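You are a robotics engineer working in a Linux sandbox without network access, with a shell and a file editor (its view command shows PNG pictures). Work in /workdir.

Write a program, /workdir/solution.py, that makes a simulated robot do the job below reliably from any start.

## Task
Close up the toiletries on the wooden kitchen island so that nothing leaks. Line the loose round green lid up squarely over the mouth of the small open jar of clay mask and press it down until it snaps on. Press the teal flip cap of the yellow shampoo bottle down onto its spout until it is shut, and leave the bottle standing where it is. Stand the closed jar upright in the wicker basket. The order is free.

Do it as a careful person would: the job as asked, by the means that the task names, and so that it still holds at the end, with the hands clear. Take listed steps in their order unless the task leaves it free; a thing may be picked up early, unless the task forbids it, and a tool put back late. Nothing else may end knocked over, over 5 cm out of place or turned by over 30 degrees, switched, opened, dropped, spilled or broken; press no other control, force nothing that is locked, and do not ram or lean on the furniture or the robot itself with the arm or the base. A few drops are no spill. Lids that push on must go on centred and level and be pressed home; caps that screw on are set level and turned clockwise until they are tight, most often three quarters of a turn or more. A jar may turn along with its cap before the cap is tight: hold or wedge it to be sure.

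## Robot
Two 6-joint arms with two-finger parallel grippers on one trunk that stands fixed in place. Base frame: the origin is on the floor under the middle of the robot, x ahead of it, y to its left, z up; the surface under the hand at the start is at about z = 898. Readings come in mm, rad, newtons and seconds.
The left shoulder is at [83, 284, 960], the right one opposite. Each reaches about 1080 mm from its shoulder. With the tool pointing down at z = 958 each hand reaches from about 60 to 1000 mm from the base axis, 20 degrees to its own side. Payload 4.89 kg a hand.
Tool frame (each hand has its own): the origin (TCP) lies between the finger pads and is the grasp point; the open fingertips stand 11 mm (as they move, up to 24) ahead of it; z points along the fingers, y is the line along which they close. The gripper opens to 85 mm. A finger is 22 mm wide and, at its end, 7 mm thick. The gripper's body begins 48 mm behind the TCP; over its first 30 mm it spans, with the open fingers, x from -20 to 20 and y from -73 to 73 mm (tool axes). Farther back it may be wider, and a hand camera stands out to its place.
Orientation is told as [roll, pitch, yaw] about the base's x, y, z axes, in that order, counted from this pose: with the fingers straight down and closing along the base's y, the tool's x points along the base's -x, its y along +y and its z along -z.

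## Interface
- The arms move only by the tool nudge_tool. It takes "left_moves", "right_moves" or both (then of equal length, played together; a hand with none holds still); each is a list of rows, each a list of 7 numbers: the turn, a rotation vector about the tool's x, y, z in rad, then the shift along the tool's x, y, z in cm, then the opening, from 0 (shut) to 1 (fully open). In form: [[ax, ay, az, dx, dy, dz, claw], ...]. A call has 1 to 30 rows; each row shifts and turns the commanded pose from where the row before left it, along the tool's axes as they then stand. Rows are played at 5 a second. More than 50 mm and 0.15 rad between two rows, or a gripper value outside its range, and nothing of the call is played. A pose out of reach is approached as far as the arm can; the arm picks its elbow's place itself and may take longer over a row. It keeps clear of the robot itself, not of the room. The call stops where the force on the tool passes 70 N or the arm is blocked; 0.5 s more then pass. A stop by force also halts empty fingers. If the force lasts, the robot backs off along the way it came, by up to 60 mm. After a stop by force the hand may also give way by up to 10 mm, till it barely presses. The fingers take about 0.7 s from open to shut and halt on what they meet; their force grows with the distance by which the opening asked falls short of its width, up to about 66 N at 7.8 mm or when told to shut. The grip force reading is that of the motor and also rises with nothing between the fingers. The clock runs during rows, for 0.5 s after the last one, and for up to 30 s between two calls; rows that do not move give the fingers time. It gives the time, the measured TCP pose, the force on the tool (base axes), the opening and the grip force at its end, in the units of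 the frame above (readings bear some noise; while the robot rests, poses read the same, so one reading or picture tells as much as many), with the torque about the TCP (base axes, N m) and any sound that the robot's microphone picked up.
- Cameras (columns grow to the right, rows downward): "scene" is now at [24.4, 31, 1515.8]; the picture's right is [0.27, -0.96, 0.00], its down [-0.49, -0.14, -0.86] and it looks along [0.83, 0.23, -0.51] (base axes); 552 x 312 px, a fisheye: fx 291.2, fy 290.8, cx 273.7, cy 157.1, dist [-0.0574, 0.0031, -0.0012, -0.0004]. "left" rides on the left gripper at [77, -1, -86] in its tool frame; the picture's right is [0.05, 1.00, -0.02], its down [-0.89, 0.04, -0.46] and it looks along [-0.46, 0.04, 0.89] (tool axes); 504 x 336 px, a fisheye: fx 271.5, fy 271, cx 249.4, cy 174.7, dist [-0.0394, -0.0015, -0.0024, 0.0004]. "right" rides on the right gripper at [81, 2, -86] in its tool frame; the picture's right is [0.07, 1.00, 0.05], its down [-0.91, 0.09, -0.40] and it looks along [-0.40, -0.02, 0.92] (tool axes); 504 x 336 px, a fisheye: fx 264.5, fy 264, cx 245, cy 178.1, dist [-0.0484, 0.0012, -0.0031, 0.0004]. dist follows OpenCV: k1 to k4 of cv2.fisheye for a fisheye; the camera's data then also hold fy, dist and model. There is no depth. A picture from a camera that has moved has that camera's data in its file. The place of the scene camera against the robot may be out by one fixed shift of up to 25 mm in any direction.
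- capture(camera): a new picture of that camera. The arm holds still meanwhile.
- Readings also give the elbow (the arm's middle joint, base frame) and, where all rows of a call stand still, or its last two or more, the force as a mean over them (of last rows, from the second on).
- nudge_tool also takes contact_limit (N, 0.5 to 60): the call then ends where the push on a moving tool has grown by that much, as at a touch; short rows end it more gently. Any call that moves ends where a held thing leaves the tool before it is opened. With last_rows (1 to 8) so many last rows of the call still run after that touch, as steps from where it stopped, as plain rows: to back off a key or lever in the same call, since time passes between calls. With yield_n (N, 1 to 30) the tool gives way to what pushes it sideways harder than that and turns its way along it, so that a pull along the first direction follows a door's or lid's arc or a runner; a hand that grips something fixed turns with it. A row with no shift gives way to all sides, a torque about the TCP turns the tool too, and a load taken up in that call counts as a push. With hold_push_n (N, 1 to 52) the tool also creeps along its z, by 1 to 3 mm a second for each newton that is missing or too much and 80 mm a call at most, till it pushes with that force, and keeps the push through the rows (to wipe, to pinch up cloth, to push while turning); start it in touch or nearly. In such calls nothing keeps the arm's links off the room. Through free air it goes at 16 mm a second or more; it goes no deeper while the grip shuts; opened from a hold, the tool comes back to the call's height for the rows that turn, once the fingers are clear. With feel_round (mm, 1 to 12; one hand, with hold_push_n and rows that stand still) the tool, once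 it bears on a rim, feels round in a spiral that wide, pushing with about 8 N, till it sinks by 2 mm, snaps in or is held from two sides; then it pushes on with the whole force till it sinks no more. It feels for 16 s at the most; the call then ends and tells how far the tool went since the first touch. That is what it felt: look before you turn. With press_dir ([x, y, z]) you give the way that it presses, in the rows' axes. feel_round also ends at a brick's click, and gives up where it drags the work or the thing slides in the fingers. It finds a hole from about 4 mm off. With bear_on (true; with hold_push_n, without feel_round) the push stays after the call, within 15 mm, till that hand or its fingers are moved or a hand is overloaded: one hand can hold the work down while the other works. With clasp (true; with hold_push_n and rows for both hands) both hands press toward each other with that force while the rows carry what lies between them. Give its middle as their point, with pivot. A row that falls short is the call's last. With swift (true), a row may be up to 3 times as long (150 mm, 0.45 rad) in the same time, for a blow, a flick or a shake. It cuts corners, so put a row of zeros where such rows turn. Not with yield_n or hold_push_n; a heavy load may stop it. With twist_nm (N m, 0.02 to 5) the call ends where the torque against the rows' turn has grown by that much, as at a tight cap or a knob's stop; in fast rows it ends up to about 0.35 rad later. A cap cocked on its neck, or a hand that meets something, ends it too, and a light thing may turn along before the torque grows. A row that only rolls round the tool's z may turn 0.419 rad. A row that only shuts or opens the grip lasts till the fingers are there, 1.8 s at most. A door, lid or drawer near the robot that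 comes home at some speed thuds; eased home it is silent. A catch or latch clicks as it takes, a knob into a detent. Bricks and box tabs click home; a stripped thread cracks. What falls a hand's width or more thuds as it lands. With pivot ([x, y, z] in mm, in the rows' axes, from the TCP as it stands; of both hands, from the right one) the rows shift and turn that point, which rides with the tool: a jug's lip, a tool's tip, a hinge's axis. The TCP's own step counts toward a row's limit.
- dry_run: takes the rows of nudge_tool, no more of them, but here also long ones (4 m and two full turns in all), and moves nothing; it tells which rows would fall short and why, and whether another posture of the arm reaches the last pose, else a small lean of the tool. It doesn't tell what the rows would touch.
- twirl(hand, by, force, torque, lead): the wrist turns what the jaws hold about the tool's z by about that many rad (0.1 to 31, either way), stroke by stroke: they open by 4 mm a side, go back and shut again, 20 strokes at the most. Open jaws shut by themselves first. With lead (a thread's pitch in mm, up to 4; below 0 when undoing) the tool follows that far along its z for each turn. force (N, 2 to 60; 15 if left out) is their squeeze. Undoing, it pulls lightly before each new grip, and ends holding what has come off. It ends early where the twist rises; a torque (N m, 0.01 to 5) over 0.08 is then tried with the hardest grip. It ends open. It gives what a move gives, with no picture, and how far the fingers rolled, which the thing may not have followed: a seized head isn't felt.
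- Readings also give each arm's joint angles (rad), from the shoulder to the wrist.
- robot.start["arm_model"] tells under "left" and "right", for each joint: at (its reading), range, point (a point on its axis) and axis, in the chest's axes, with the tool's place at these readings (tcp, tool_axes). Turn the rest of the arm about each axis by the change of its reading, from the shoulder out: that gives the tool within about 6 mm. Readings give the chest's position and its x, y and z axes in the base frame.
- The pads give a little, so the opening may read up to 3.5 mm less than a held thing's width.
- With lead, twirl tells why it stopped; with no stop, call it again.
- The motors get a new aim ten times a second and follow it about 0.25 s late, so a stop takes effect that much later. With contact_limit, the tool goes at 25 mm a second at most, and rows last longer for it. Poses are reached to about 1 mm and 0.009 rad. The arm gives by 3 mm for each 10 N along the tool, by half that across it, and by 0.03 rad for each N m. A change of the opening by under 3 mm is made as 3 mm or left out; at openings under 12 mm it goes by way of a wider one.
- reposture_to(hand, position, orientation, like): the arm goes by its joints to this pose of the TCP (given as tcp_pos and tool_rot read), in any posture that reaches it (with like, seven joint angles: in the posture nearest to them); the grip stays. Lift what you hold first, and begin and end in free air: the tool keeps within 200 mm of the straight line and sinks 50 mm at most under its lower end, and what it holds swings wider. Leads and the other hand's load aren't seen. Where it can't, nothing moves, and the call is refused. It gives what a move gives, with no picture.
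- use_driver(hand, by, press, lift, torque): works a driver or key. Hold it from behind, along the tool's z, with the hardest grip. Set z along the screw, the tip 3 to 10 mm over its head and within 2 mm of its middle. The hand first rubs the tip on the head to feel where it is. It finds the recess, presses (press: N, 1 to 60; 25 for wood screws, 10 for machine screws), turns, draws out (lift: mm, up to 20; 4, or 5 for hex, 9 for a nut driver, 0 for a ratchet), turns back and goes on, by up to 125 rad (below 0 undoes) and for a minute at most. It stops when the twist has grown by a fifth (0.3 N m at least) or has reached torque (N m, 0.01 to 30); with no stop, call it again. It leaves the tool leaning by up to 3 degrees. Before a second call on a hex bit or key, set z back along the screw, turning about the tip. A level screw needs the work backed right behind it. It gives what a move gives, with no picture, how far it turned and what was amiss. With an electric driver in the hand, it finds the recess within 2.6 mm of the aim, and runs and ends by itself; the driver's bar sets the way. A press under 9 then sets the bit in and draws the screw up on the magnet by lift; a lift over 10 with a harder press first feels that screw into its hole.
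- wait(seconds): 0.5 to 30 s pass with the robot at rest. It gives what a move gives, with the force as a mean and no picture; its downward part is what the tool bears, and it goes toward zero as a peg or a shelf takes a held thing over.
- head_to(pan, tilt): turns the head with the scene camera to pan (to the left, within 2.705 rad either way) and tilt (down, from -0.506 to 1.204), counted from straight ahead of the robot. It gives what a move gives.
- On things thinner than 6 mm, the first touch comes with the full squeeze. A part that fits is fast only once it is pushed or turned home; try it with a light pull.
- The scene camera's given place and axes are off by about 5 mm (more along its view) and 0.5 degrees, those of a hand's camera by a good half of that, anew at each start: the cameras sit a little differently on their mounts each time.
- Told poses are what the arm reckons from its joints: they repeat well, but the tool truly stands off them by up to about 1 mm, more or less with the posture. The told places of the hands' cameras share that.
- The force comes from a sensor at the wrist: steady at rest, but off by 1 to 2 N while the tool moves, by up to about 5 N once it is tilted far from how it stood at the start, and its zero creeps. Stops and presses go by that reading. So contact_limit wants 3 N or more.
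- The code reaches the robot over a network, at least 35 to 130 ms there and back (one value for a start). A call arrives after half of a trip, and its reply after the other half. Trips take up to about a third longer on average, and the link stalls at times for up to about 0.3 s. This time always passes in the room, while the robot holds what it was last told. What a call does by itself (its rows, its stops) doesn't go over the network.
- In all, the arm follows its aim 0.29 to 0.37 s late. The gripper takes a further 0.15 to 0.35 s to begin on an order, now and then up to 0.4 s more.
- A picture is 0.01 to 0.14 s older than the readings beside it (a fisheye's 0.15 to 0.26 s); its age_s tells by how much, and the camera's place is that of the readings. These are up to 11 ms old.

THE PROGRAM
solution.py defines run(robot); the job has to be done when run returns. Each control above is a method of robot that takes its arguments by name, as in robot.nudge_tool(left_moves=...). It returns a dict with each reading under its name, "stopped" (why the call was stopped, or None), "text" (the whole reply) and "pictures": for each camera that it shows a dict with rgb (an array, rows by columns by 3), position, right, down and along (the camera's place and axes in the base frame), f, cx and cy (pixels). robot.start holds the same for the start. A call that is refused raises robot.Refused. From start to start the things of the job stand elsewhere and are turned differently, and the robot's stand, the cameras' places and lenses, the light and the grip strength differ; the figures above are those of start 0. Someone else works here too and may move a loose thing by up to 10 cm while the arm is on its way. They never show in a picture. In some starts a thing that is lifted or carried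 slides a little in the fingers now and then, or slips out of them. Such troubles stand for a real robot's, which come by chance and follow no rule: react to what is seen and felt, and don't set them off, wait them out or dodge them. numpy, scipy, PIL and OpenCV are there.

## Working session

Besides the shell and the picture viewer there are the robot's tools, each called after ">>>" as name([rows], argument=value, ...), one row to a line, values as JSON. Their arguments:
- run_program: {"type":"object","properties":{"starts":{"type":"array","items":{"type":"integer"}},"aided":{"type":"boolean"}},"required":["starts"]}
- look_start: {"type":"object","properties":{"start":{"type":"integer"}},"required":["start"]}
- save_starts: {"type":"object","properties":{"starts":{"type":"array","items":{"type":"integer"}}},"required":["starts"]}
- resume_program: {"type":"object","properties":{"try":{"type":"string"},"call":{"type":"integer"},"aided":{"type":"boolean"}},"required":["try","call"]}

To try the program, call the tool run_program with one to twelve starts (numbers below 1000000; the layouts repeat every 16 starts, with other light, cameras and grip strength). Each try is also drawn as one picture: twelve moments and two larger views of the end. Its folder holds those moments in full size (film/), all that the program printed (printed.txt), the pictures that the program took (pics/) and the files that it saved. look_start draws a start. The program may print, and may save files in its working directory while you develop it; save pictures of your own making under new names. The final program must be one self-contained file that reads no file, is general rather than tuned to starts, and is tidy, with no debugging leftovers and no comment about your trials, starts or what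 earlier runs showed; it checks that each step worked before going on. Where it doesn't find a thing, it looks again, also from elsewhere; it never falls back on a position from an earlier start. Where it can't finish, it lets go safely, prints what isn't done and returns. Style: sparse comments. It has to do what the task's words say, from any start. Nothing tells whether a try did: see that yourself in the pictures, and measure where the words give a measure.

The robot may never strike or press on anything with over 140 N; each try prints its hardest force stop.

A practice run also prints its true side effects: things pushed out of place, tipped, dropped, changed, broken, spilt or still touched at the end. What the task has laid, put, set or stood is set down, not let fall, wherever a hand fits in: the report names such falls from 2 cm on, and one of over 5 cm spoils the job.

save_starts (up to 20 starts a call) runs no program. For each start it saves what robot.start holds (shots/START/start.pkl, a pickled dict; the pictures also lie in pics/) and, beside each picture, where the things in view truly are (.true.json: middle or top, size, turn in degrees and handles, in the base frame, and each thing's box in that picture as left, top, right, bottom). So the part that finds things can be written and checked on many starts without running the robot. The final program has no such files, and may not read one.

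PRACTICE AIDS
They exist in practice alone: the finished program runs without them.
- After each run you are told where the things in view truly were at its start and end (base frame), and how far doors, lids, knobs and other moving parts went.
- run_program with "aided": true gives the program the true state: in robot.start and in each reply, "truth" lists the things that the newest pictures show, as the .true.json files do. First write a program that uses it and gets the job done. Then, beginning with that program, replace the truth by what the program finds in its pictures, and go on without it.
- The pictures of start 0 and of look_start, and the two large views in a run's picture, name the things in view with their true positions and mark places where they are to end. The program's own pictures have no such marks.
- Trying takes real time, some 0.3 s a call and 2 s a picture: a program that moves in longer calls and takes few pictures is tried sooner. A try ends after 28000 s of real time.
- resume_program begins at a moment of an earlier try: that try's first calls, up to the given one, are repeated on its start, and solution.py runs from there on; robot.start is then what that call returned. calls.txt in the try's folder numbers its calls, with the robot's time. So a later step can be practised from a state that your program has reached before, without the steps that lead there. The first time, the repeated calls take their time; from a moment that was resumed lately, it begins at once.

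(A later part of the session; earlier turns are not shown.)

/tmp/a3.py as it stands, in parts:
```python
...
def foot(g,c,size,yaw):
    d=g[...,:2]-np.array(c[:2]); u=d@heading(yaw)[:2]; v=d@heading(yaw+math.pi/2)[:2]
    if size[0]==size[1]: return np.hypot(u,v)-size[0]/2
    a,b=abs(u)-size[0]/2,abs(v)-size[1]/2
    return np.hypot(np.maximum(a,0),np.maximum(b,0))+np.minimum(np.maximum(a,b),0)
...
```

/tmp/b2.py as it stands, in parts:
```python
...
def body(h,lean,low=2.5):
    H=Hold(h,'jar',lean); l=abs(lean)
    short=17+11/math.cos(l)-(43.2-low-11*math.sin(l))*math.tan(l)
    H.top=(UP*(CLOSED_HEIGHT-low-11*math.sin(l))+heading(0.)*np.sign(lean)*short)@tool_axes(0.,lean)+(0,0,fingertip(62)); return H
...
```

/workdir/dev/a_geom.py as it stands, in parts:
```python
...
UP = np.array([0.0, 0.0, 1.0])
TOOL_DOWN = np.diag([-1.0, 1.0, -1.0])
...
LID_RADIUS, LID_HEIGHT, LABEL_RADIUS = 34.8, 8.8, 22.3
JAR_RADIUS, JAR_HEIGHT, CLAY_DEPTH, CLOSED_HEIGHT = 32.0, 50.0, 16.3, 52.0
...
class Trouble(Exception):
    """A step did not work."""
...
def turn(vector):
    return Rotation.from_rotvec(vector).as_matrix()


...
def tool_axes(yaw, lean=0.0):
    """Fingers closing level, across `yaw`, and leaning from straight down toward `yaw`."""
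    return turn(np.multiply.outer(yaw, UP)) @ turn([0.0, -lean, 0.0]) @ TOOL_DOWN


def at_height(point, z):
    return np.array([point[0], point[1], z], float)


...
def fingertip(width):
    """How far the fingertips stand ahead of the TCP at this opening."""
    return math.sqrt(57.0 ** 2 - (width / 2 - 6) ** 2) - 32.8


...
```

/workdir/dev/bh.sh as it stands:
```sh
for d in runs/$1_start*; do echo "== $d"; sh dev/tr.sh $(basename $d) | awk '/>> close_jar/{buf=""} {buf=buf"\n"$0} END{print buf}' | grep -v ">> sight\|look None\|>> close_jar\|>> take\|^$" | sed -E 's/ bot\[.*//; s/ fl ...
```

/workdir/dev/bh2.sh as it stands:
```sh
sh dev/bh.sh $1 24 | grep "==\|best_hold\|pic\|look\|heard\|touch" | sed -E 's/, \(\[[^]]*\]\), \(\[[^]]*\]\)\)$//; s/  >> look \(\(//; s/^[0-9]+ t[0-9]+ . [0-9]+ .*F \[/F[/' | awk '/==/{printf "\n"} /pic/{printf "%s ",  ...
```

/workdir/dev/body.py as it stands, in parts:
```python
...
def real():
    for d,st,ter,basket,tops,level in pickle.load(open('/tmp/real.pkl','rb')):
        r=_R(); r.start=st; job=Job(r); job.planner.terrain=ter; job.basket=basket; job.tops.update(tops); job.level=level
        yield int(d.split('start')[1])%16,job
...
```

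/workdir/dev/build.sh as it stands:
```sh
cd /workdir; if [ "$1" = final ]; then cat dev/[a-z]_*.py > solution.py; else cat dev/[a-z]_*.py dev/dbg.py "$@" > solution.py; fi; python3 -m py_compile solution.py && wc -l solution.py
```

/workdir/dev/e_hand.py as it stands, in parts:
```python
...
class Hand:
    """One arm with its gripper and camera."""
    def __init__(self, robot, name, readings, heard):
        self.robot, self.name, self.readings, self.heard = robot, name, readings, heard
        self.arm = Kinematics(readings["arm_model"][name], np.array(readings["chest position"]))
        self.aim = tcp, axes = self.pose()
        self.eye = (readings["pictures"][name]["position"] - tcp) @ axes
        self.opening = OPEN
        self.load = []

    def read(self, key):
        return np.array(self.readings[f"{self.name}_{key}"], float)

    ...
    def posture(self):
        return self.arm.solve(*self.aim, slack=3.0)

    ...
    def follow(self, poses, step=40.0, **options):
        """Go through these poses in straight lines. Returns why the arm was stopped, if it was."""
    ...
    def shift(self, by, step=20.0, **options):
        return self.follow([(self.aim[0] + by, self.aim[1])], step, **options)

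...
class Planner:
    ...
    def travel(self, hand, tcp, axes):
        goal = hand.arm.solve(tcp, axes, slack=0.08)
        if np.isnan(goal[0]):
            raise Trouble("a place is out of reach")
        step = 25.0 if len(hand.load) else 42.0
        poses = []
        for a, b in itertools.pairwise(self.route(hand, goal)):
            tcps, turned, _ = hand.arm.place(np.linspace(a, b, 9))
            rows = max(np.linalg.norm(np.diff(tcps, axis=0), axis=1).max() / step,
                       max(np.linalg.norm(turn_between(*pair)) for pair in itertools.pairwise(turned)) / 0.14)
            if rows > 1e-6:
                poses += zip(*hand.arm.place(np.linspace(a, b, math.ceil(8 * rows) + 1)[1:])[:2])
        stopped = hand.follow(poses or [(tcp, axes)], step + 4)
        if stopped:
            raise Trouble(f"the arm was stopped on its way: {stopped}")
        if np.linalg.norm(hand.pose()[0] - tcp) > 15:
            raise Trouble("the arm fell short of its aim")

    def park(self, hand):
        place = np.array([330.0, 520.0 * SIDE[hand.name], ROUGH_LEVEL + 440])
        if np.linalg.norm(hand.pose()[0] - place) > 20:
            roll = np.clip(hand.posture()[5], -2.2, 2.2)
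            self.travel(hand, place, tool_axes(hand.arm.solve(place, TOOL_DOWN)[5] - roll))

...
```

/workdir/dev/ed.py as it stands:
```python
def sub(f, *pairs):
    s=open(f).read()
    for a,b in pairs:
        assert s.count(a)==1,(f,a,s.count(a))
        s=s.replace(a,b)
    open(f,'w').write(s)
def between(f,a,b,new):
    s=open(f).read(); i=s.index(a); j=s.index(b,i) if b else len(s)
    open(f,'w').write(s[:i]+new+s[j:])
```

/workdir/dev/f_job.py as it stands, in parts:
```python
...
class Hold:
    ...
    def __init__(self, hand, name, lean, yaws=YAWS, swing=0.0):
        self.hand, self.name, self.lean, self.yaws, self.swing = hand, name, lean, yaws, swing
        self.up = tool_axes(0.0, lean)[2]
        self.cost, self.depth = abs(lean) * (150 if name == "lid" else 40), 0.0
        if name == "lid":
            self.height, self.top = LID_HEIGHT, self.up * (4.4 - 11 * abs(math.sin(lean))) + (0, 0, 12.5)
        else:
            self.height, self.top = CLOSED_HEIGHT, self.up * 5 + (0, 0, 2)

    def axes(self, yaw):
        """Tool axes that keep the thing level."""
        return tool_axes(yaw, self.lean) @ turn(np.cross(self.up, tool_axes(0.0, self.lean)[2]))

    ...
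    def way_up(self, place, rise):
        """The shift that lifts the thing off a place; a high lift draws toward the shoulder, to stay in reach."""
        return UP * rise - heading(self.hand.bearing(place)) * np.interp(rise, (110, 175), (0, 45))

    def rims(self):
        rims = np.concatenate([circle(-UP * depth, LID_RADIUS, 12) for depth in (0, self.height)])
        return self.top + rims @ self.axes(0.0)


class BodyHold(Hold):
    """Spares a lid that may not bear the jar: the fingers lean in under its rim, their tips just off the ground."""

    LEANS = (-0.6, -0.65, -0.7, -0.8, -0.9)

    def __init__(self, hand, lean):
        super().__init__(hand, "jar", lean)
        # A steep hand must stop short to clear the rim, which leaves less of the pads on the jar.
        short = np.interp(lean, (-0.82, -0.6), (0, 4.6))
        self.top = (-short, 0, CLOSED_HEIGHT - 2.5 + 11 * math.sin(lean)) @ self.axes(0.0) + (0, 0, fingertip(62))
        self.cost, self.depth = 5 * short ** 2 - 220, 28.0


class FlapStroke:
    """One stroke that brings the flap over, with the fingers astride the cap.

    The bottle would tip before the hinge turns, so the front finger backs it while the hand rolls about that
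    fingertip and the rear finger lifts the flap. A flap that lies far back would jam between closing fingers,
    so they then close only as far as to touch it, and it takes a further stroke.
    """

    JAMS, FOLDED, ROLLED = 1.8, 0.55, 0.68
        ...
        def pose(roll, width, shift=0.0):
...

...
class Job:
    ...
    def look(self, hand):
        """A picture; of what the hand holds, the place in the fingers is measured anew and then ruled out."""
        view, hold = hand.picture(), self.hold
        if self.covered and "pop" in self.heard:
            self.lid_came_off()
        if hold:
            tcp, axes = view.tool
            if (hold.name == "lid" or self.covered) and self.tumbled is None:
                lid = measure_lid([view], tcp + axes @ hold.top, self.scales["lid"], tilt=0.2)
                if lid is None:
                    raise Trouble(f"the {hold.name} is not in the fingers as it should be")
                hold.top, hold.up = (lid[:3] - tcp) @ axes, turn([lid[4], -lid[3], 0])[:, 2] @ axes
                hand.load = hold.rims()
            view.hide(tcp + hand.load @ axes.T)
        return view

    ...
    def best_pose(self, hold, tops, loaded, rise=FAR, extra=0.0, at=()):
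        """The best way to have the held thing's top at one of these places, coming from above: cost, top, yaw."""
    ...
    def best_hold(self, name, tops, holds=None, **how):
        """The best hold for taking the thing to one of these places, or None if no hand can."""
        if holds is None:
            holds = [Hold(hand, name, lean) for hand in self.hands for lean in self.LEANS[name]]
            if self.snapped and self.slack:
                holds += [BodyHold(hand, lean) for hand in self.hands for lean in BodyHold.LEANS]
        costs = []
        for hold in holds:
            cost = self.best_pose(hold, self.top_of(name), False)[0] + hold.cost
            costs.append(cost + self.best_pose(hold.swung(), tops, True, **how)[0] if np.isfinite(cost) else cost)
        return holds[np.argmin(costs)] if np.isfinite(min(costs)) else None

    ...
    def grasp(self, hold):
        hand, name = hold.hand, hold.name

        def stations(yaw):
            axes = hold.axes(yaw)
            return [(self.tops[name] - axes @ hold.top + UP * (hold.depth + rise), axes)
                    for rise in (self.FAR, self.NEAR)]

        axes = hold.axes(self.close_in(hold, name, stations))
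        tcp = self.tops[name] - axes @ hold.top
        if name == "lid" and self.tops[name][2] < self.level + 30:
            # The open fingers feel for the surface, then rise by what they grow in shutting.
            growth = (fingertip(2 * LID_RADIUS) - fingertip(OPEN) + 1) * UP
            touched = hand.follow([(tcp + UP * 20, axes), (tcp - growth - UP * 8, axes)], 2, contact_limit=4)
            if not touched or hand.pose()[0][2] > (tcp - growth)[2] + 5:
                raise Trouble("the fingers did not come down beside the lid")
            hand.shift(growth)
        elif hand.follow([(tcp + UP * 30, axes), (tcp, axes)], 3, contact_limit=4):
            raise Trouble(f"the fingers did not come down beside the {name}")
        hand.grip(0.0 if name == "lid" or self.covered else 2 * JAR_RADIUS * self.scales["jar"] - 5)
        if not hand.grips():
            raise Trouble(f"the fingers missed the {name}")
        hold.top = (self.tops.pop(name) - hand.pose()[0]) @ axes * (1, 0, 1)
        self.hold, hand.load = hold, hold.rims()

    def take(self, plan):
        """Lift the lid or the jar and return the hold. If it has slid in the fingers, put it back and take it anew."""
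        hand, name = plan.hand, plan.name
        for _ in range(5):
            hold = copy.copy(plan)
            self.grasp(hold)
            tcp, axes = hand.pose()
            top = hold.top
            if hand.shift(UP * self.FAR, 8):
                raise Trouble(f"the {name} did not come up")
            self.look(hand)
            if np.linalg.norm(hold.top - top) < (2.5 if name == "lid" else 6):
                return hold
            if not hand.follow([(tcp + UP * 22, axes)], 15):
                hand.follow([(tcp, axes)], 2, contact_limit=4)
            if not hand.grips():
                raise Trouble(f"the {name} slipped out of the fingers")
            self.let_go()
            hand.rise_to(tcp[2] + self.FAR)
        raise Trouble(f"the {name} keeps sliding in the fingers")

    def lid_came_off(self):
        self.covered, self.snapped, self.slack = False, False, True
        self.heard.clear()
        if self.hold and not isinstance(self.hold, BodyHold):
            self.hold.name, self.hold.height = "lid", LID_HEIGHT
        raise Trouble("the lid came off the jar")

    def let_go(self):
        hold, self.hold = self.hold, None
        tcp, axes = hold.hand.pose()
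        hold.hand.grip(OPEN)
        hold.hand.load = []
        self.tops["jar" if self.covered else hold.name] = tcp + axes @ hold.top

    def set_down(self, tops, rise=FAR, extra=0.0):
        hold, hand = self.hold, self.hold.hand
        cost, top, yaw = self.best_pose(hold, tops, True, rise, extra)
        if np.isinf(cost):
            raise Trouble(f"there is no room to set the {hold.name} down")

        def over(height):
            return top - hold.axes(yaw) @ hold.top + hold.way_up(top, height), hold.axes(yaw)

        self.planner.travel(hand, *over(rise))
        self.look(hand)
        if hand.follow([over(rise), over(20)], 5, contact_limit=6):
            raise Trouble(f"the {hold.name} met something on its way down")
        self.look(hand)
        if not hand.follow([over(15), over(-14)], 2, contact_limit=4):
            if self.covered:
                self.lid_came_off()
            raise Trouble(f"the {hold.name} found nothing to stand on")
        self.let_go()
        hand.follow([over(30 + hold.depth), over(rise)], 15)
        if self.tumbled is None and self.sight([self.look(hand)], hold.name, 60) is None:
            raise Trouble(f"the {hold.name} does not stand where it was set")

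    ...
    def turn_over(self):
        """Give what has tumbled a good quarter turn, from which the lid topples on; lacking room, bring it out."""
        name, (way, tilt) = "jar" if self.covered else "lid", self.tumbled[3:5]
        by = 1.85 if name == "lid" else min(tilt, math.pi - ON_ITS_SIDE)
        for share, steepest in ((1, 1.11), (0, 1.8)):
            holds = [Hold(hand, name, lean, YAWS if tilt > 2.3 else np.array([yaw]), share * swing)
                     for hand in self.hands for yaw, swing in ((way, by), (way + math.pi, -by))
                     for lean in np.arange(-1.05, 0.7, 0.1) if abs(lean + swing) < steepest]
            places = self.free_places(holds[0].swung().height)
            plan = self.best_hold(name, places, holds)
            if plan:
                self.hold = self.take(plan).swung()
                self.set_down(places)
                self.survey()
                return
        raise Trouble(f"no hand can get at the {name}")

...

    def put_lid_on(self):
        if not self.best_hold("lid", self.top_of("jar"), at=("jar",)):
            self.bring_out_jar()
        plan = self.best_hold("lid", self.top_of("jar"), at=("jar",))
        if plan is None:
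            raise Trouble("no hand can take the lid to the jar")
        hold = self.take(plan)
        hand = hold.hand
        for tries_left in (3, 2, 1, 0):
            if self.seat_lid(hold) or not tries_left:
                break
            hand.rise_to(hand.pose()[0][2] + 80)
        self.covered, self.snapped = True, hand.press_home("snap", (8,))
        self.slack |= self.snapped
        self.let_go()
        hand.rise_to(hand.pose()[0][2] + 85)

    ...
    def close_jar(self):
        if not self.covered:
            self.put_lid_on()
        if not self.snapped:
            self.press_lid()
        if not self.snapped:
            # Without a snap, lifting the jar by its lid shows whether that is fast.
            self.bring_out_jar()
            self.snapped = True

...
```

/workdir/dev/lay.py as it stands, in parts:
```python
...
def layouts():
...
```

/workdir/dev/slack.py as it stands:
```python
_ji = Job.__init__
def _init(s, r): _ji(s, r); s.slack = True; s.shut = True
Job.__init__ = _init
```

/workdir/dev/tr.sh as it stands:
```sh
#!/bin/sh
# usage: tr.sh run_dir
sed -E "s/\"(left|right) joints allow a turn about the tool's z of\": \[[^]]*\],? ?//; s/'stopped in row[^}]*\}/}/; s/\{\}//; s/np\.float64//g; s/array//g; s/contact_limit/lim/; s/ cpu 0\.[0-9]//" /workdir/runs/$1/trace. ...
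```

```bash
cd /workdir && for s in 266 268; do echo == $s; sh dev/tr.sh 045_start$s | grep -A3 "'pop\|best_hold.*28\|snap" | grep "heard\|look ((\|best_hold\|pic" | sed -E 's/ bot\[.*//; s/ flap\[.*//; s/.press_dir.*\]\} \[/[/' | uniq | cut -c1-170 | head -24; done; sh dev/tr.sh 045_start252 | tail -22 | cut -c1-150 | grep -v pic
```

```text
== 266
90 t146 r 28 {'lim': 24} [ 625.4 -179.4  973. ] F [ 0.  -0.2  1.7] w 0.0 30 {'heard': 'snap'} stopped in row 14 (right hand): touch
94 pic 22 lid[625.0, -181.0, 945.0] t0 jar[625.0, -181.0, 921.0] t0
  >> best_hold ('right', 'jar', -0.7, 0.0, 28.0)
97 pic 23 lid[625.0, -181.0, 945.0] t0 jar[625.0, -181.0, 921.0] t0
109 t188 r 30 {'lim': 6} [ 991.6 -222.2  967.8] F [-1.1 -0.7 -2.4] w 62.0 39 {'heard': 'pop'} 
112 pic 27 lid[1001.0, -207.0, 972.0] t1 jar[1001.0, -208.0, 948.0] t1
124 t215 r 1  [712.  -14.3 922.3] F [-1.  -0.4  0.4] w 85.2 0 {'heard': 'snap'} 
127 pic 30 lid[712.0, 1.0, 945.0] t0 jar[712.0, 0.0, 921.0] t0
  >> best_hold ('right', 'jar', -0.7, 0.0, 28.0)
190 pic 49 lid[712.0, 1.0, 945.0] t0 jar[712.0, 0.0, 921.0] t0
== 268
88 t146 r 30 {'lim': 36} [600.   63.1 979.6] F [ 0.5 -0.1  5.1] w 0.0 83 {'heard': 'snap'} stopped in row 17 (right hand): touch
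92 pic 22 lid[600.0, 64.0, 951.0] t0 jar[600.0, 64.0, 928.0] t0
  >> best_hold ('right', 'jar', -0.6, 0.0, 28.0)
95 pic 23 lid[600.0, 64.0, 951.0] t0 jar[600.0, 64.0, 928.0] t0
101 t172 r 14  [ 585.8   68.8 1037. ] F [ 0.9 -0.1 -3.1] w 61.6 89 {'heard': 'pop'} 
103 pic 25 lid[602.0, 64.0, 1061.0] t1 jar[602.0, 64.0, 1037.0] t1
112 t188 r 1  [473.9 -28.4 927.6] F [ 0.7  0.2 -0.8] w 85.0 0 {'heard': 'snap'} 
115 pic 28 lid[490.0, -33.0, 951.0] t0 jar[490.0, -33.0, 928.0] t0
  >> best_hold ('right', 'jar', -0.65, 0.0, 28.0)
178 pic 47 lid[490.0, -33.0, 951.0] t0 jar[490.0, -33.0, 928.0] t0
184 t291 r 14  [ 476.   -32.6 1037.2] F [ 0.6 -0.3 -2.6] w 63.3 87 {'heard': 'pop'} 
186 pic 49 lid[490.0, -33.0, 1061.0] t0 jar[489.0, -33.0, 1037.0] t0
195 t307 r 1  [570.   32.2 927.9] F [ 1.4 -0.5  0.4] w 85.0 0 {'heard': 'snap'} 
198 pic 52 lid[584.0, 32.0, 951.0] t0 jar[583.0, 32.0, 928.0] t0
  >> best_hold ('right', 'jar', -0.65, 0.0, 28.0)
261 pic 71 lid[584.0, 32.0, 951.0] t0 jar[583.0, 32.0, 928.0] t0
270 t421 r 30  [ 770.4   -1.8 1183.1] F [ 0.2 -0.7 -0.9] w 63.3 89 {'heard': 'pop'} 
273 pic 74 lid[926.0, -50.0, 1130.0] t2 jar[925.0, -51.0, 1106.0] t2
343 t531 r 28 {'lim': 24} [650.1   1.5 979.8] F [-0.4 -0.5  1. ] w 0.0 55 {'heard': 'snap'} stopped in row 14 (right hand): touch
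347 pic 95 lid[649.0, 0.0, 951.0] t0 jar[649.0, 0.0, 928.0] t0
  >> best_hold ('left', 'jar', -0.6, 0.0, 28.0)
351 pic 96 lid[649.0, 0.0, 951.0] t0 jar[649.0, 0.0, 928.0] t0
367 t586 l 18 {'lim': 4} [936.2 -63.5 931.7] F [-0.1 -1.1 -1.6] w 61.6 87 {'heard': 'pop'} stopped in row 13 (left hand): touch
371 pic 101 lid[950.0, -65.0, 960.0] t5 jar[952.0, -64.0, 933.0] t0
105 t194 r 14  [ 590.3   63.5 1037.4] F [ 0.4  0.7 -0.8] w 61.6 44  
  >> look (([ 30.3,  -0.1, -13.2]), ([ 32. ,  -0.5, -47.5]), ([ 607.9,   63.6, 1065.2]))
  >> take None
108 t202 r 30  [ 773.5    3.5 1182.1] F [ 0.   0.9 -0.6] w 61.6 44  
109 t207 r 20  [ 913.   -61.7 1106.3] F [0.8 0.3 0.1] w 61.6 44  
  >> look (([ 30.5,  -0.3, -13.1]), ([ 31.3,  -0.8, -48. ]), ([ 925.9,  -49. , 1133.5]))
112 t214 r 30 {'lim': 6} [950.7 -48.7 969.8] F [ 0.8  0.6 -0.3] w 61.2 43  
113 t216 r 4 {'lim': 6} [955.3 -47.  951.3] F [0.6 0.6 0.3] w 61.2 42  
  >> look (([ 32.4,  -0. , -12.4]), ([ 35.8,   0.1, -44.7]), ([969.9, -32.6, 978.8]))
116 t220 r 19 {'lim': 4} [955.5 -44.2 931.8] F [1.  0.5 1.6] w 61.2 42  stopped in row 13 (right hand): touch
117 t222 r 1  [955.5 -44.2 931.8] F [0.7 0.6 1.3] w 85.2 0  
118 t225 r 13  [ 914.8  -62.2 1103.7] F [1.5 0.9 0.9] w 85.2 0  
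  >> look None
  >> sight (0.8, {'jar': ([967.5, -31. , 964.4])}, {'lid': 0.989, 'jar': 0.991})
  >> set_down None
  >> stow_jar None cpu 2.1
123 t233 r 26  [ 329.4 -517.2 1341.8] F [-0.4  0.  -0.3] w 85.2 0  
```

```bash
cd /workdir && python3 - <<'EOF'
exec(open('dev/ed.py').read())
between('dev/f_job.py','class BodyHold(Hold):','class FlapStroke:','''class BodyHold(Hold):
    """Spares a lid that may not bear the jar: the fingers lean in under its rim, their tips just off the ground.

    Where the arm has no room to lean so far, the jar is set down with a small tilt, on the edge of its foot.
    """

    LEAN, TILTS = -0.83, (0.0, 0.08, 0.16, 0.24, 0.32)

    def __init__(self, hand, tilt):
        super().__init__(hand, "jar", self.LEAN, swing=tilt)
        self.top = (-1.5, 0, CLOSED_HEIGHT - 10.6) @ self.axes(0.0) + (0, 0, fingertip(62))
        self.cost, self.depth = 150 * tilt - 200, 28.0

    def swung(self):
        hold = copy.copy(self)
        hold.tilt = self.swing
        return hold


''')
sub('dev/f_job.py',
('''        self.cost, self.depth = abs(lean) * (150 if name == "lid" else 40), 0.0
''','''        self.cost, self.depth, self.tilt = abs(lean) * (150 if name == "lid" else 40), 0.0, 0.0
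'''),
('''        """Tool axes that keep the thing level."""
        return tool_axes(yaw, self.lean) @''','''        """Tool axes that keep the thing level, but for the tilt."""
        return tool_axes(yaw, self.lean + self.tilt) @'''),
('''        return self.top + rims @ self.axes(0.0)
''','''        return self.top + rims @ turn([0, self.tilt, 0]) @ self.axes(0.0)
'''),
('''        hold, hand = self.hold, self.hold.hand
        cost, top''','''        self.hold = hold = self.hold.swung()
        hand = hold.hand
        cost, top'''),
('''                self.hold = self.take(plan).swung()
''','''                self.take(plan)
'''),
('BodyHold(hand, lean) for hand in self.hands for lean in BodyHold.LEANS','BodyHold(hand, tilt) for hand in self.hands for tilt in BodyHold.TILTS'),
)
EOF
sh dev/build.sh; cat > /tmp/b3.py <<'EOF'
exec(open('/workdir/dev/body.py').read())
for n,job in real():
    lid=job.tops.pop('lid'); job.covered=job.snapped=job.slack=True
    if n==0:
        H=BodyHold(job.hands[0],0.3); print(abs(H.rims()-H.swung().rims()).max(),H.top)
    inset=job.basket[::2,::2]; places=job.planner.terrain.grid[::2,::2][inset>68]+UP*(CLOSED_HEIGHT+3)
    how={"rise":175.0,"extra":np.maximum(110-inset[inset>68],0)/4}; t=time.process_time()
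    H=job.best_hold('jar',places,**how); print(n,H.hand.name,H.lean,H.swing,round(job.best_pose(H,job.tops['jar'],False)[0]),round(job.best_pose(H.swung(),places,True,**how)[0]),round(time.process_time()-t,1))
EOF
python3 /tmp/b3.py; sh dev/build.sh dev/slack.py
```

```text
1655 solution.py
2.842170943040401e-14 [31.56  0.   -8.41]
0 left -0.83 0.08 7 26 0.7
1 right -0.83 0.0 7 20 1.0
2 right -0.83 0.08 6 20 0.8
3 right -0.83 0.24 8 20 0.4
4 right -0.83 0.16 7 17 1.0
5 right -0.83 0.0 7 11 1.5
6 right -0.83 0.32 5 32 0.6
7 right -0.6 0.0 61 6 0.3
8 right -0.83 0.0 6 23 1.2
9 right -0.83 0.24 7 57 0.5
10 right -0.83 0.32 5 23 0.6
11 right -0.83 0.08 7 7 1.8
12 right -0.83 0.16 7 87 0.6
13 right -0.83 0.0 7 29 0.9
14 right -0.83 0.32 7 26 0.6
15 right -0.83 0.32 5 41 0.5
1658 solution.py
```

>>> run_program(starts=[246,234,268,266,252,254,255,249], aided=true)

```text
start 246: the program ran to its end; ended at 195 s after 109 calls; force stops 0; side effects: none; picture: runs/046_start246/film.png
truly, at the start (base frame, mm): clay mask jar middle [585.0, 203.0, 916.0], turned 109.0 degrees; junior shampoo bottle flip lid middle [726.0, 396.0, 1095.0], turned to 148.3 degrees (shut 0.0, open 150.0); lid middle [580.0, 83.0, 897.0], turned -33.0 degrees; junior shampoo bottle middle [701.0, 364.0, 989.0], turned -38.0 degrees
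truly, at the end (base frame, mm): junior shampoo bottle flip lid middle [726.0, 396.0, 1095.0], turned to 148.3 degrees (shut 0.0, open 150.0); cart basket top [985.0, -47.0, 898.0], turned 164.0 degrees
truly, parts that move: junior shampoo bottle flip lid turns from 0 (shut) to 150 (open) degrees: 148.3 at the start, 148.3 to 148.3 on the way, 148.3 at the end; right island basket slides from 0 (shut) to 240 (open) mm: 0 at the start, 0 to 0 on the way, 0 at the end; left island basket slides from 0 (shut) to 240 (open) mm: 0 at the start, 0 to 0 on the way, 0 at the end
Done.

start 234: the program ran to its end; ended at 185 s after 105 calls; force stops 0; side effects: none; picture: runs/046_start234/film.png
truly, at the start (base frame, mm): clay mask jar middle [624.0, -181.0, 921.0], turned 176.0 degrees; junior shampoo bottle flip lid middle [947.0, 61.0, 1112.0], turned to 103.3 degrees (shut 0.0, open 150.0); cart basket top [1020.0, -274.0, 902.0], turned 49.0 degrees
truly, at the end (base frame, mm): clay mask jar middle [996.0, -214.0, 927.0], turned -156.0 degrees; junior shampoo bottle flip lid middle [947.0, 61.0, 1112.0], turned to 103.3 degrees (shut 0.0, open 150.0); cart basket top [1020.0, -274.0, 902.0], turned 49.0 degrees
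truly, parts that move: junior shampoo bottle flip lid turns from 0 (shut) to 150 (open) degrees: 103.3 at the start, 103.3 to 103.3 on the way, 103.3 at the end; right island basket slides from 0 (shut) to 240 (open) mm: 0 at the start, 0 to 0 on the way, 0 at the end; left island basket slides from 0 (shut) to 240 (open) mm: 0 at the start, 0 to 0 on the way, 0 at the end
Done.

start 268: the program ran to its end; ended at 232 s after 123 calls; force stops 0; side effects: none; picture: runs/046_start268/film.png
truly, at the start (base frame, mm): clay mask jar middle [600.0, 63.0, 928.0], turned -166.0 degrees; junior shampoo bottle flip lid middle [787.0, 264.0, 1118.0], turned to 105.8 degrees (shut 0.0, open 150.0); mug middle [641.0, 218.0, 950.0], turned -68.0 degrees; lid middle [523.0, -13.0, 908.0], turned -40.0 degrees; junior shampoo bottle middle [767.0, 241.0, 1000.0], turned -42.0 degrees; brown sugar canister middle [655.0, -216.0, 988.0], turned -86.0 degrees
truly, at the end (base frame, mm): clay mask jar middle [957.0, -37.0, 933.0], turned -97.0 degrees; junior shampoo bottle flip lid middle [787.0, 264.0, 1118.0], turned to 105.8 degrees (shut 0.0, open 150.0); cart basket top [989.0, -55.0, 909.0], turned 123.0 degrees
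truly, parts that move: junior shampoo bottle flip lid turns from 0 (shut) to 150 (open) degrees: 105.8 at the start, 105.8 to 105.8 on the way, 105.8 at the end; right island basket slides from 0 (shut) to 240 (open) mm: 0 at the start, 0 to 0 on the way, 0 at the end; left island basket slides from 0 (shut) to 240 (open) mm: 0 at the start, 0 to 0 on the way, 0 at the end
Done.

start 266: the program ran to its end; ended at 224 s after 121 calls; force stops 0; side effects: none; picture: runs/046_start266/film.png
truly, at the start (base frame, mm): clay mask jar middle [624.0, -181.0, 921.0], turned 176.0 degrees; junior shampoo bottle flip lid middle [947.0, 61.0, 1112.0], turned to 103.3 degrees (shut 0.0, open 150.0); cart basket top [1020.0, -274.0, 902.0], turned 49.0 degrees; lid middle [602.0, -45.0, 901.0], turned -54.0 degrees
truly, at the end (base frame, mm): clay mask jar middle [998.0, -214.0, 927.0], turned -165.0 degrees; junior shampoo bottle flip lid middle [947.0, 61.0, 1112.0], turned to 103.3 degrees (shut 0.0, open 150.0); cart basket top [1020.0, -274.0, 902.0], turned 49.0 degrees
truly, parts that move: junior shampoo bottle flip lid turns from 0 (shut) to 150 (open) degrees: 103.3 at the start, 103.3 to 103.3 on the way, 103.3 at the end; right island basket slides from 0 (shut) to 240 (open) mm: 0 at the start, 0 to 0 on the way, 0 at the end; left island basket slides from 0 (shut) to 240 (open) mm: 0 at the start, 0 to 0 on the way, 0 at the end
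Done.

start 252: the program ran to its end; ended at 231 s after 123 calls; force stops 0; side effects: none; picture: runs/046_start252/film.png
truly, at the start (base frame, mm): clay mask jar middle [600.0, 63.0, 928.0], turned -166.0 degrees; junior shampoo bottle flip lid middle [787.0, 264.0, 1118.0], turned to 105.8 degrees (shut 0.0, open 150.0); lid middle [523.0, -13.0, 908.0], turned -40.0 degrees; brown sugar canister middle [655.0, -216.0, 988.0], turned -86.0 degrees
truly, at the end (base frame, mm): clay mask jar middle [958.0, -38.0, 933.0], turned -93.0 degrees; junior shampoo bottle flip lid middle [787.0, 264.0, 1118.0], turned to 105.8 degrees (shut 0.0, open 150.0); cart basket top [989.0, -55.0, 909.0], turned 123.0 degrees
truly, parts that move: junior shampoo bottle flip lid turns from 0 (shut) to 150 (open) degrees: 105.8 at the start, 105.8 to 105.8 on the way, 105.8 at the end; right island basket slides from 0 (shut) to 240 (open) mm: 0 at the start, 0 to 0 on the way, 0 at the end; left island basket slides from 0 (shut) to 240 (open) mm: 0 at the start, 0 to 0 on the way, 0 at the end
Done.

start 254: the program ran to its end; ended at 214 s after 109 calls; force stops 0; side effects: none; picture: runs/046_start254/film.png
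truly, at the start (base frame, mm): clay mask jar middle [670.0, 180.0, 931.0], turned -163.0 degrees; junior shampoo bottle flip lid middle [930.0, 346.0, 1121.0], turned to 104.9 degrees (shut 0.0, open 150.0); cart basket top [991.0, -124.0, 912.0], turned 47.0 degrees; lid middle [584.0, -3.0, 911.0], turned -41.0 degrees; chickpeas can middle [648.0, -212.0, 961.0], turned -58.0 degrees
truly, at the end (base frame, mm): clay mask jar middle [949.0, -52.0, 937.0], turned -97.0 degrees; junior shampoo bottle flip lid middle [930.0, 346.0, 1121.0], turned to 104.9 degrees (shut 0.0, open 150.0)
truly, parts that move: junior shampoo bottle flip lid turns from 0 (shut) to 150 (open) degrees: 104.9 at the start, 104.9 to 104.9 on the way, 104.9 at the end; right island basket slides from 0 (shut) to 240 (open) mm: 0 at the start, 0 to 0 on the way, 0 at the end; left island basket slides from 0 (shut) to 240 (open) mm: 0 at the start, 0 to 0 on the way, 0 at the end
Done.

start 255: the program ran to its end; ended at 188 s after 105 calls; force stops 0; side effects: none; picture: runs/046_start255/film.png
truly, at the start (base frame, mm): clay mask jar middle [525.0, 93.0, 932.0], turned 58.0 degrees; junior shampoo bottle flip lid middle [782.0, 293.0, 1113.0], turned to 138.9 degrees (shut 0.0, open 150.0); junior shampoo bottle middle [756.0, 264.0, 1004.0], turned -42.0 degrees
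truly, at the end (base frame, mm): clay mask jar middle [952.0, 60.0, 937.0], turned 126.0 degrees; junior shampoo bottle flip lid middle [782.0, 293.0, 1113.0], turned to 138.9 degrees (shut 0.0, open 150.0); cart basket top [977.0, 58.0, 913.0], turned -90.0 degrees
truly, parts that move: junior shampoo bottle flip lid turns from 0 (shut) to 150 (open) degrees: 138.9 at the start, 138.9 to 138.9 on the way, 138.9 at the end; right island basket slides from 0 (shut) to 240 (open) mm: 0 at the start, 0 to 0 on the way, 0 at the end; left island basket slides from 0 (shut) to 240 (open) mm: 0 at the start, 0 to 0 on the way, 0 at the end
Done.

start 249: the program ran to its end; ended at 212 s after 108 calls; force stops 0; side effects: none; picture: runs/046_start249/film.png
truly, at the start (base frame, mm): clay mask jar middle [685.0, 128.0, 932.0], turned -59.0 degrees; junior shampoo bottle flip lid middle [894.0, 74.0, 1118.0], turned to 124.3 degrees (shut 0.0, open 150.0); lid middle [559.0, -67.0, 912.0], turned -42.0 degrees; chili can middle [676.0, -64.0, 962.0], turned 45.0 degrees
truly, at the end (base frame, mm): clay mask jar middle [1014.0, -182.0, 938.0], turned 28.0 degrees; junior shampoo bottle flip lid middle [894.0, 74.0, 1118.0], turned to 124.3 degrees (shut 0.0, open 150.0)
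truly, parts that move: junior shampoo bottle flip lid turns from 0 (shut) to 150 (open) degrees: 124.3 at the start, 124.3 to 124.3 on the way, 124.3 at the end; right island basket slides from 0 (shut) to 240 (open) mm: 0 at the start, 0 to 0 on the way, 0 at the end; left island basket slides from 0 (shut) to 240 (open) mm: 0 at the start, 0 to 0 on the way, 0 at the end
Done.
```

```bash
cd /workdir && sh dev/bh2.sh 046; grep -l "leant\|'pop" runs/046*/trace.txt
```

```text
== runs/046_start234 >> best_hold ('right', 'jar', -0.83, 0.32, 28.0) t0 [31.5, 0.3, -8. ]) t21 [33.6, 0.2, -6.3]) t19 [33.5, 0.2, -6.2]) F[ 0. -1. -3.] w 61.2 84 row 12 : touch t0 t0 
== runs/046_start246 >> best_hold ('right', 'jar', -0.83, 0.32, 28.0) t0 [31.4, -0.1, -6.9]) t19 [31.5, -0.2, -6.9]) t19 [31.4, -0.2, -6.9]) F[-0.2 -0.6 2.1] w 62.1 75 row 8 : touch t0 t0 
== runs/046_start249 >> best_hold ('right', 'jar', -0.83, 0.32, 28.0) t0 t0 [30. , 0.3, -7.2]) t19 [31.5, 0.2, -8.6]) t19 [31.5, 0.1, -8.5]) F[0.3 0.2 0.7] w 61.2 80 row 8 : touch t0 t0 
== runs/046_start252 >> best_hold ('right', 'jar', -0.83, 0.32, 28.0) t1 [ 33.1, 0.2, -10.2]) t21 [39.2, 0.3, -8.5]) t19 [39.2, 0.2, -8.5]) F[0.7 0.4 1.8] w 60.8 44 row 10 : touch t0 t0 
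== runs/046_start254 >> best_hold ('right', 'jar', -0.83, 0.24, 28.0) t0 t0 [30.5, 0.4, -7.8]) t14 [31.6, 0.4, -6.6]) t14 [31.5, 0.5, -6.5]) F[ 0.6 -0.5 1.6] w 61.6 24 row 11 : touch t0 t0 
== runs/046_start255 >> best_hold ('right', 'jar', -0.83, 0.32, 28.0) t0 [31.4, -0.3, -7.7]) t19 [30.8, -0.5, -8.4]) t19 [30.7, -0.5, -8.7]) F[-0.1 -0.4 0.3] w 61.9 35 row 10 : touch t0 t0 
== runs/046_start266 >> best_hold ('right', 'jar', -0.83, 0.32, 28.0) t0 [31.8, 0. , -8.6]) t19 [31.8, 0.1, -8.7]) t19 [31.7, 0. , -8.7]) F[-0.3 -0.3 -2.4] w 62.0 39 row 12 : touch t0 t0 
== runs/046_start268 >> best_hold ('right', 'jar', -0.83, 0.32, 28.0) t0 [30.6, 0.2, -8.1]) t19 [30.6, 0.2, -8. ]) t19 [30.6, 0.3, -8. ]) F[ 0.9 -1.1 2. ] w 62.3 89 row 9 : touch t0 t0 
```

```bash
cd /workdir && sh dev/tr.sh 046_start252 | grep "look ((\|best_hold\|!!" | cut -c1-90; python3 - <<'EOF'
import re,glob,numpy as np
for d in sorted(glob.glob('/workdir/runs/0*_start*')):
    if int(d.split('/')[-1][:3]) not in (18,21,24,36,42,43,44,45,46): continue
    try: L=open(d+'/trace.txt').read().split('\n')
    except: continue
    seq=[];cur=[];w=0
    for l in L:
        m=re.search(r' w ([0-9.]+) ',l)
        if m and float(m.group(1))>80 and cur: seq.append(cur);cur=[]
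        m=re.match(r'  >> look \(array\(\[([^\]]*)\]',l)
        if m: cur.append([float(x) for x in m.group(1).split(',')])
    out=[]
    for c in seq:
        c=np.array(c); dd=c[-1]-c[0]
        if np.linalg.norm(dd)>1.8: out.append(('lid' if c[0][2]>4 else 'body' if c[0][0]>20 else 'jar')+str(dd.round(1)))
    if out: print(d[-13:],*out)
EOF
```

```text
  >> best_hold ('right', 'lid', 0.0, 0.0, 0.0)
  >> best_hold ('right', 'lid', 0.0, 0.0, 0.0)
  >> look (([0.1, 0.3, 9.1]), ([  0.4,   0.5, -57.3]), ([ 522.3,  -12.8, 1021.9]))
  >> look (([0.1, 0.3, 8.9]), ([  0.2,   0.4, -57.3]), ([ 634. ,  119.3, 1071.7]))
  >> look (([-0.1,  0.2,  9. ]), ([  0.5,   0.2, -57.3]), ([623.9, 103.3, 982.8]))
  >> best_hold ('right', 'jar', -0.83, 0.32, 28.0)
  >> best_hold ('right', 'jar', -0.83, 0.32, 28.0)
  >> look (([ 33.1,   0.2, -10.2]), ([ 42.9,   0.4, -38. ]), ([ 599.2,   60.9, 1067.7]))
  >> look (([39.2,  0.3, -8.5]), ([ 44.1,  -0. , -36.6]), ([ 930.9,  -44.6, 1136.3]))
  >> look (([39.2,  0.2, -8.5]), ([ 44.1,   0.1, -36.6]), ([968.3, -30.5, 978.8]))
/036_start231 lid[-0.4 -0.2  2.7]
/036_start234 jar[-0.5 -0.1 -5.6] jar[ -1.6   0.  -11.3] jar[6.4 0.  1.9]
/043_start245 body[-2.  -0.2  1.8]
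/044_start252 body[2.1 0.1 1.2]
/044_start255 body[ 4.  -0.2  2.2]
/045_start252 body[2.1 0.1 0.8]
/046_start234 body[ 2.  -0.1  1.8]
/046_start249 body[ 1.5 -0.2 -1.3]
/046_start252 body[6.1 0.  1.7]
```

```bash
cd /workdir && sh dev/build.sh >/dev/null; cat > /tmp/b4.py <<'EOF'
exec(open('/workdir/dev/body.py').read())
def teleport(self,poses,*a,**k):
    self.last=poses
    tcp,axes=poses[-1]; self.aim=(tcp,axes)
    self.readings[self.name+'_tcp_pos']=tcp; self.readings[self.name+'_tool_rot']=Rotation.from_matrix(axes@TOOL_DOWN).as_euler('xyz')
Hand.follow=teleport
for n,job in real():
    for h in job.hands: job.planner.park(h)
    lid=job.tops.pop('lid'); job.covered=job.snapped=True
    inset=job.basket[::2,::2]; places=job.planner.terrain.grid[::2,::2][inset>68]+UP*(CLOSED_HEIGHT+3)
    how={"rise":175.0,"extra":np.maximum(110-inset[inset>68],0)/4}
    H=job.best_hold('jar',places,**how); _,top,yaw=job.best_pose(H,job.tops['jar'],False); ax=H.axes(yaw); h=H.hand
    h.follow([(job.tops.pop('jar')-ax@H.top+UP*110,ax)]); h.load=H.rims(); h.upright=H.up; q0=h.posture()
    _,top,y2=job.best_pose(H,places,True,**how); ax=H.axes(y2)
    job.planner.travel(h,top-ax@H.top+H.way_up(top,175),ax)
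    print(n,H.lean,'tilt',round(max(math.acos(min(1,(a@H.up)[2])) for _,a in h.last),2),len(h.last),q0[3:],h.posture()[3:])
EOF
python3 /tmp/b4.py
```

```text
0 0.4 tilt 0.03 26 [ 0.39 -0.09  0.22] [ 0.34  0.21 -0.52]
1 0.0 tilt 0.0 19 [0.   0.   0.14] [0.   0.   0.13]
2 0.0 tilt 0.0 24 [0.   0.   0.44] [0.   0.   2.14]
3 -0.8 tilt 0.09 30 [0.73 0.36 2.77] [0.18 0.78 1.82]
4 0.0 tilt 0.0 20 [0.   0.   0.79] [0.  0.  2.1]
5 0.2 tilt 0.0 23 [ 0.19 -0.06  0.28] [ 0.19 -0.07  0.35]
6 -0.4 tilt 0.07 24 [0.03 0.4  1.64] [0.38 0.13 2.82]
7 -0.6 tilt 0.0 26 [0.37 0.48 2.27] [0.4  0.46 2.32]
8 0.0 tilt 0.0 17 [0.   0.   0.89] [0.   0.   1.42]
9 -0.4 tilt 0.04 28 [0.08 0.39 1.76] [0.36 0.19 2.68]
10 -0.4 tilt 0.26 29 [-0.4   0.06  0.15] [0.34 0.21 2.62]
11 0.0 tilt 0.0 25 [0.   0.   0.24] [0.   0.   0.58]
12 -0.4 tilt 0.06 23 [-0.05  0.4   1.45] [0.34 0.22 2.59]
13 0.0 tilt 0.0 27 [0.  0.  0.9] [0.   0.   1.08]
14 -0.4 tilt 0.05 23 [0.1  0.39 1.84] [0.38 0.14 2.81]
15 -0.6 tilt 0.15 22 [-0.22  0.56  1.17] [0.54 0.28 2.71]
```

```bash
cd /workdir && python3 - <<'EOF'
exec(open('dev/ed.py').read())
between('dev/f_job.py','    def lid_came_off(self):','    def let_go(self):','''    def try_lid(self):
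        """A brisk little lift shows whether the lid bears the jar. If it comes off instead, it goes back on."""
        hand = self.hold.hand
        tcp, axes = hand.pose()
        hand.shift(UP * 40, 45)
        if "pop" in self.heard:
            self.tops["jar"] = tcp + axes @ self.hold.top - UP * (CLOSED_HEIGHT - JAR_HEIGHT)
            self.note_lid_off()
            self.put_lid_on(self.hold)
            raise Trouble("the lid does not bear the jar")

    def note_lid_off(self):
        self.covered, self.snapped, self.slack = False, False, True
        self.heard.clear()
        if self.hold and not isinstance(self.hold, BodyHold):
            self.hold.name, self.hold.height = "lid", LID_HEIGHT
            self.hold.hand.load = self.hold.rims()

''')
sub('dev/f_job.py',
('''        if self.covered and "pop" in self.heard:
            self.lid_came_off()
''','''        if self.covered and "pop" in self.heard:
            self.note_lid_off()
            raise Trouble("the lid came off the jar")
'''),
('''            if self.covered:
                self.lid_came_off()
''','''            if self.covered:
                self.note_lid_off()
'''),
('''            if hand.shift(UP * self.FAR, 8):
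''','''            if self.covered and not self.slack and self.tumbled is None:
                self.try_lid()
            if hand.follow([(at_height(hand.aim[0], tcp[2] + self.FAR), hand.aim[1])], hand.pace / 2):
'''),
('''        self.hold, hand.load = hold, hold.rims()
''','''        self.hold, hand.load = hold, hold.rims()
        hand.pace = 25.0 if not self.covered else 6.0 if self.slack else 12.0
'''),
('''        self.slack |= self.snapped
''',''),
('''    def put_lid_on(self):
''','''    def take_lid(self):
'''),
('''        hold = self.take(plan)
        hand = hold.hand
''','''        return self.take(plan)

    def put_lid_on(self, hold):
        hand = hold.hand
'''),
('''            self.put_lid_on()
''','''            self.put_lid_on(self.take_lid())
'''),
('150 * tilt - 200','250 * tilt - 200'),
('(-1.5, 0, CLOSED_HEIGHT - 10.6)','(-0.7, 0, CLOSED_HEIGHT - 10.6)'),
)
sub('dev/e_hand.py',
('''        self.load = []

    def read''','''        self.load, self.pace = [], 25.0

    def read'''),
('step = 25.0 if len(hand.load) else 42.0','''step = hand.pace if len(hand.load) else 42.0
        twist = min(0.14, step / 170)'''),
('itertools.pairwise(turned)) / 0.14)','itertools.pairwise(turned)) / twist)'),
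)
EOF
cat > dev/nocap.py <<'EOF'
_ji = Job.__init__
def _init(s, r): _ji(s, r); s.shut = True
Job.__init__ = _init
EOF
sh dev/build.sh dev/nocap.py
```

```text
1675 solution.py
```

>>> run_program(starts=[234,246,44,70,221,71], aided=true)

```text
start 234: the program ran to its end; ended at 864 s after 485 calls; force stops 0; side effects: none; picture: runs/047_start234/film.png
truly, at the start (base frame, mm): clay mask jar middle [624.0, -181.0, 921.0], turned 176.0 degrees; junior shampoo bottle flip lid middle [947.0, 61.0, 1112.0], turned to 103.3 degrees (shut 0.0, open 150.0); cart basket top [1020.0, -274.0, 902.0], turned 49.0 degrees
truly, at the end (base frame, mm): junior shampoo bottle flip lid middle [947.0, 61.0, 1112.0], turned to 103.3 degrees (shut 0.0, open 150.0); cart basket top [1020.0, -274.0, 902.0], turned 49.0 degrees
truly, parts that move: junior shampoo bottle flip lid turns from 0 (shut) to 150 (open) degrees: 103.3 at the start, 103.3 to 103.3 on the way, 103.3 at the end; right island basket slides from 0 (shut) to 240 (open) mm: 0 at the start, 0 to 0 on the way, 0 at the end; left island basket slides from 0 (shut) to 240 (open) mm: 0 at the start, 0 to 0 on the way, 0 at the end
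Trouble in trying to stand the closed jar in the basket: the lid does not bear the jar
Trouble in trying to stand the closed jar in the basket: the lid came off the jar
Trouble in trying to set upright what has tumbled: the lid did not come up
Trouble in trying to snap the lid on the jar: the lid did not come up
Done.

start 246: the program ran to its end; ended at 197 s after 110 calls; force stops 0; side effects: none; picture: runs/047_start246/film.png
truly, at the start (base frame, mm): clay mask jar middle [585.0, 203.0, 916.0], turned 109.0 degrees; junior shampoo bottle flip lid middle [726.0, 396.0, 1095.0], turned to 148.3 degrees (shut 0.0, open 150.0); lid middle [580.0, 83.0, 897.0], turned -33.0 degrees; junior shampoo bottle middle [701.0, 364.0, 989.0], turned -38.0 degrees
truly, at the end (base frame, mm): junior shampoo bottle flip lid middle [726.0, 396.0, 1095.0], turned to 148.3 degrees (shut 0.0, open 150.0); cart basket top [985.0, -47.0, 898.0], turned 164.0 degrees
truly, parts that move: junior shampoo bottle flip lid turns from 0 (shut) to 150 (open) degrees: 148.3 at the start, 148.3 to 148.3 on the way, 148.3 at the end; right island basket slides from 0 (shut) to 240 (open) mm: 0 at the start, 0 to 0 on the way, 0 at the end; left island basket slides from 0 (shut) to 240 (open) mm: 0 at the start, 0 to 0 on the way, 0 at the end
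Done.

start 44: the program ran to its end; ended at 204 s after 108 calls; force stops 0; side effects: none; picture: runs/047_start44/film.png
truly, at the start (base frame, mm): clay mask jar middle [600.0, 64.0, 928.0], turned -166.0 degrees; junior shampoo bottle flip lid middle [787.0, 264.0, 1118.0], turned to 105.8 degrees (shut 0.0, open 150.0); cart basket top [989.0, -55.0, 909.0], turned 123.0 degrees; mug middle [641.0, 218.0, 950.0], turned -68.0 degrees; lid middle [523.0, -13.0, 908.0], turned -39.0 degrees; brown sugar canister middle [655.0, -216.0, 988.0], turned -86.0 degrees; junior shampoo bottle middle [767.0, 241.0, 1000.0], turned -42.0 degrees
truly, at the end (base frame, mm): clay mask jar middle [935.0, -80.0, 933.0], turned -16.0 degrees; junior shampoo bottle flip lid middle [787.0, 264.0, 1118.0], turned to 105.8 degrees (shut 0.0, open 150.0); cart basket top [989.0, -55.0, 909.0], turned 123.0 degrees
truly, parts that move: junior shampoo bottle flip lid turns from 0 (shut) to 150 (open) degrees: 105.8 at the start, 105.8 to 105.8 on the way, 105.8 at the end; right island basket slides from 0 (shut) to 240 (open) mm: 0 at the start, 0 to 0 on the way, 0 at the end; left island basket slides from 0 (shut) to 240 (open) mm: 0 at the start, 0 to 0 on the way, 0 at the end
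Done.

start 70: the program ran to its end; ended at 199 s after 111 calls; force stops 0; side effects: none; picture: runs/047_start70/film.png
truly, at the start (base frame, mm): clay mask jar middle [585.0, 203.0, 916.0], turned 109.0 degrees; junior shampoo bottle flip lid middle [726.0, 396.0, 1095.0], turned to 148.3 degrees (shut 0.0, open 150.0)
truly, at the end (base frame, mm): clay mask jar middle [967.0, -80.0, 922.0], turned -177.0 degrees; junior shampoo bottle flip lid middle [726.0, 396.0, 1095.0], turned to 148.3 degrees (shut 0.0, open 150.0); cart basket top [985.0, -47.0, 898.0], turned 164.0 degrees
truly, parts that move: junior shampoo bottle flip lid turns from 0 (shut) to 150 (open) degrees: 148.3 at the start, 148.3 to 148.3 on the way, 148.3 at the end; right island basket slides from 0 (shut) to 240 (open) mm: 0 at the start, 0 to 0 on the way, 0 at the end; left island basket slides from 0 (shut) to 240 (open) mm: 0 at the start, 0 to 0 on the way, 0 at the end
Done.

start 221: the program ran to its end; ended at 189 s after 110 calls; force stops 0; side effects: none; picture: runs/047_start221/film.png
truly, at the start (base frame, mm): clay mask jar middle [723.0, -13.0, 925.0], turned -12.0 degrees; junior shampoo bottle flip lid middle [982.0, -46.0, 1107.0], turned to 139.2 degrees (shut 0.0, open 150.0)
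truly, at the end (base frame, mm): clay mask jar middle [886.0, -450.0, 931.0], turned -42.0 degrees; junior shampoo bottle flip lid middle [982.0, -46.0, 1107.0], turned to 139.2 degrees (shut 0.0, open 150.0); cart basket top [908.0, -431.0, 906.0], turned 139.0 degrees
truly, parts that move: junior shampoo bottle flip lid turns from 0 (shut) to 150 (open) degrees: 139.2 at the start, 139.2 to 139.2 on the way, 139.2 at the end; right island basket slides from 0 (shut) to 240 (open) mm: 0 at the start, 0 to 0 on the way, 0 at the end; left island basket slides from 0 (shut) to 240 (open) mm: 0 at the start, 0 to 0 on the way, 0 at the end
Done.

start 71: the program ran to its end; ended at 557 s after 322 calls; force stops 0; side effects: none; picture: runs/047_start71/film.png
truly, at the start (base frame, mm): clay mask jar middle [838.0, 125.0, 934.0], turned 86.0 degrees; junior shampoo bottle flip lid middle [924.0, 222.0, 1113.0], turned to 148.0 degrees (shut 0.0, open 150.0); lid middle [532.0, -78.0, 914.0], turned -45.0 degrees
truly, at the end (base frame, mm): clay mask jar middle [921.0, -336.0, 940.0], turned 26.0 degrees; junior shampoo bottle flip lid middle [924.0, 222.0, 1113.0], turned to 148.0 degrees (shut 0.0, open 150.0)
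truly, parts that move: junior shampoo bottle flip lid turns from 0 (shut) to 150 (open) degrees: 148 at the start, 148 to 148 on the way, 148 at the end; right island basket slides from 0 (shut) to 240 (open) mm: 0 at the start, 0 to 0 on the way, 0 at the end; left island basket slides from 0 (shut) to 240 (open) mm: 0 at the start, 0 to 0 on the way, 0 at the end
Trouble in trying to snap the lid on the jar: the hand has no room at the jar
Trouble in trying to snap the lid on the jar: the arm was stopped on its way: stopped in row 15 (left hand): the held thing left the tool; the commanded pose is now the measured one
Done.
```

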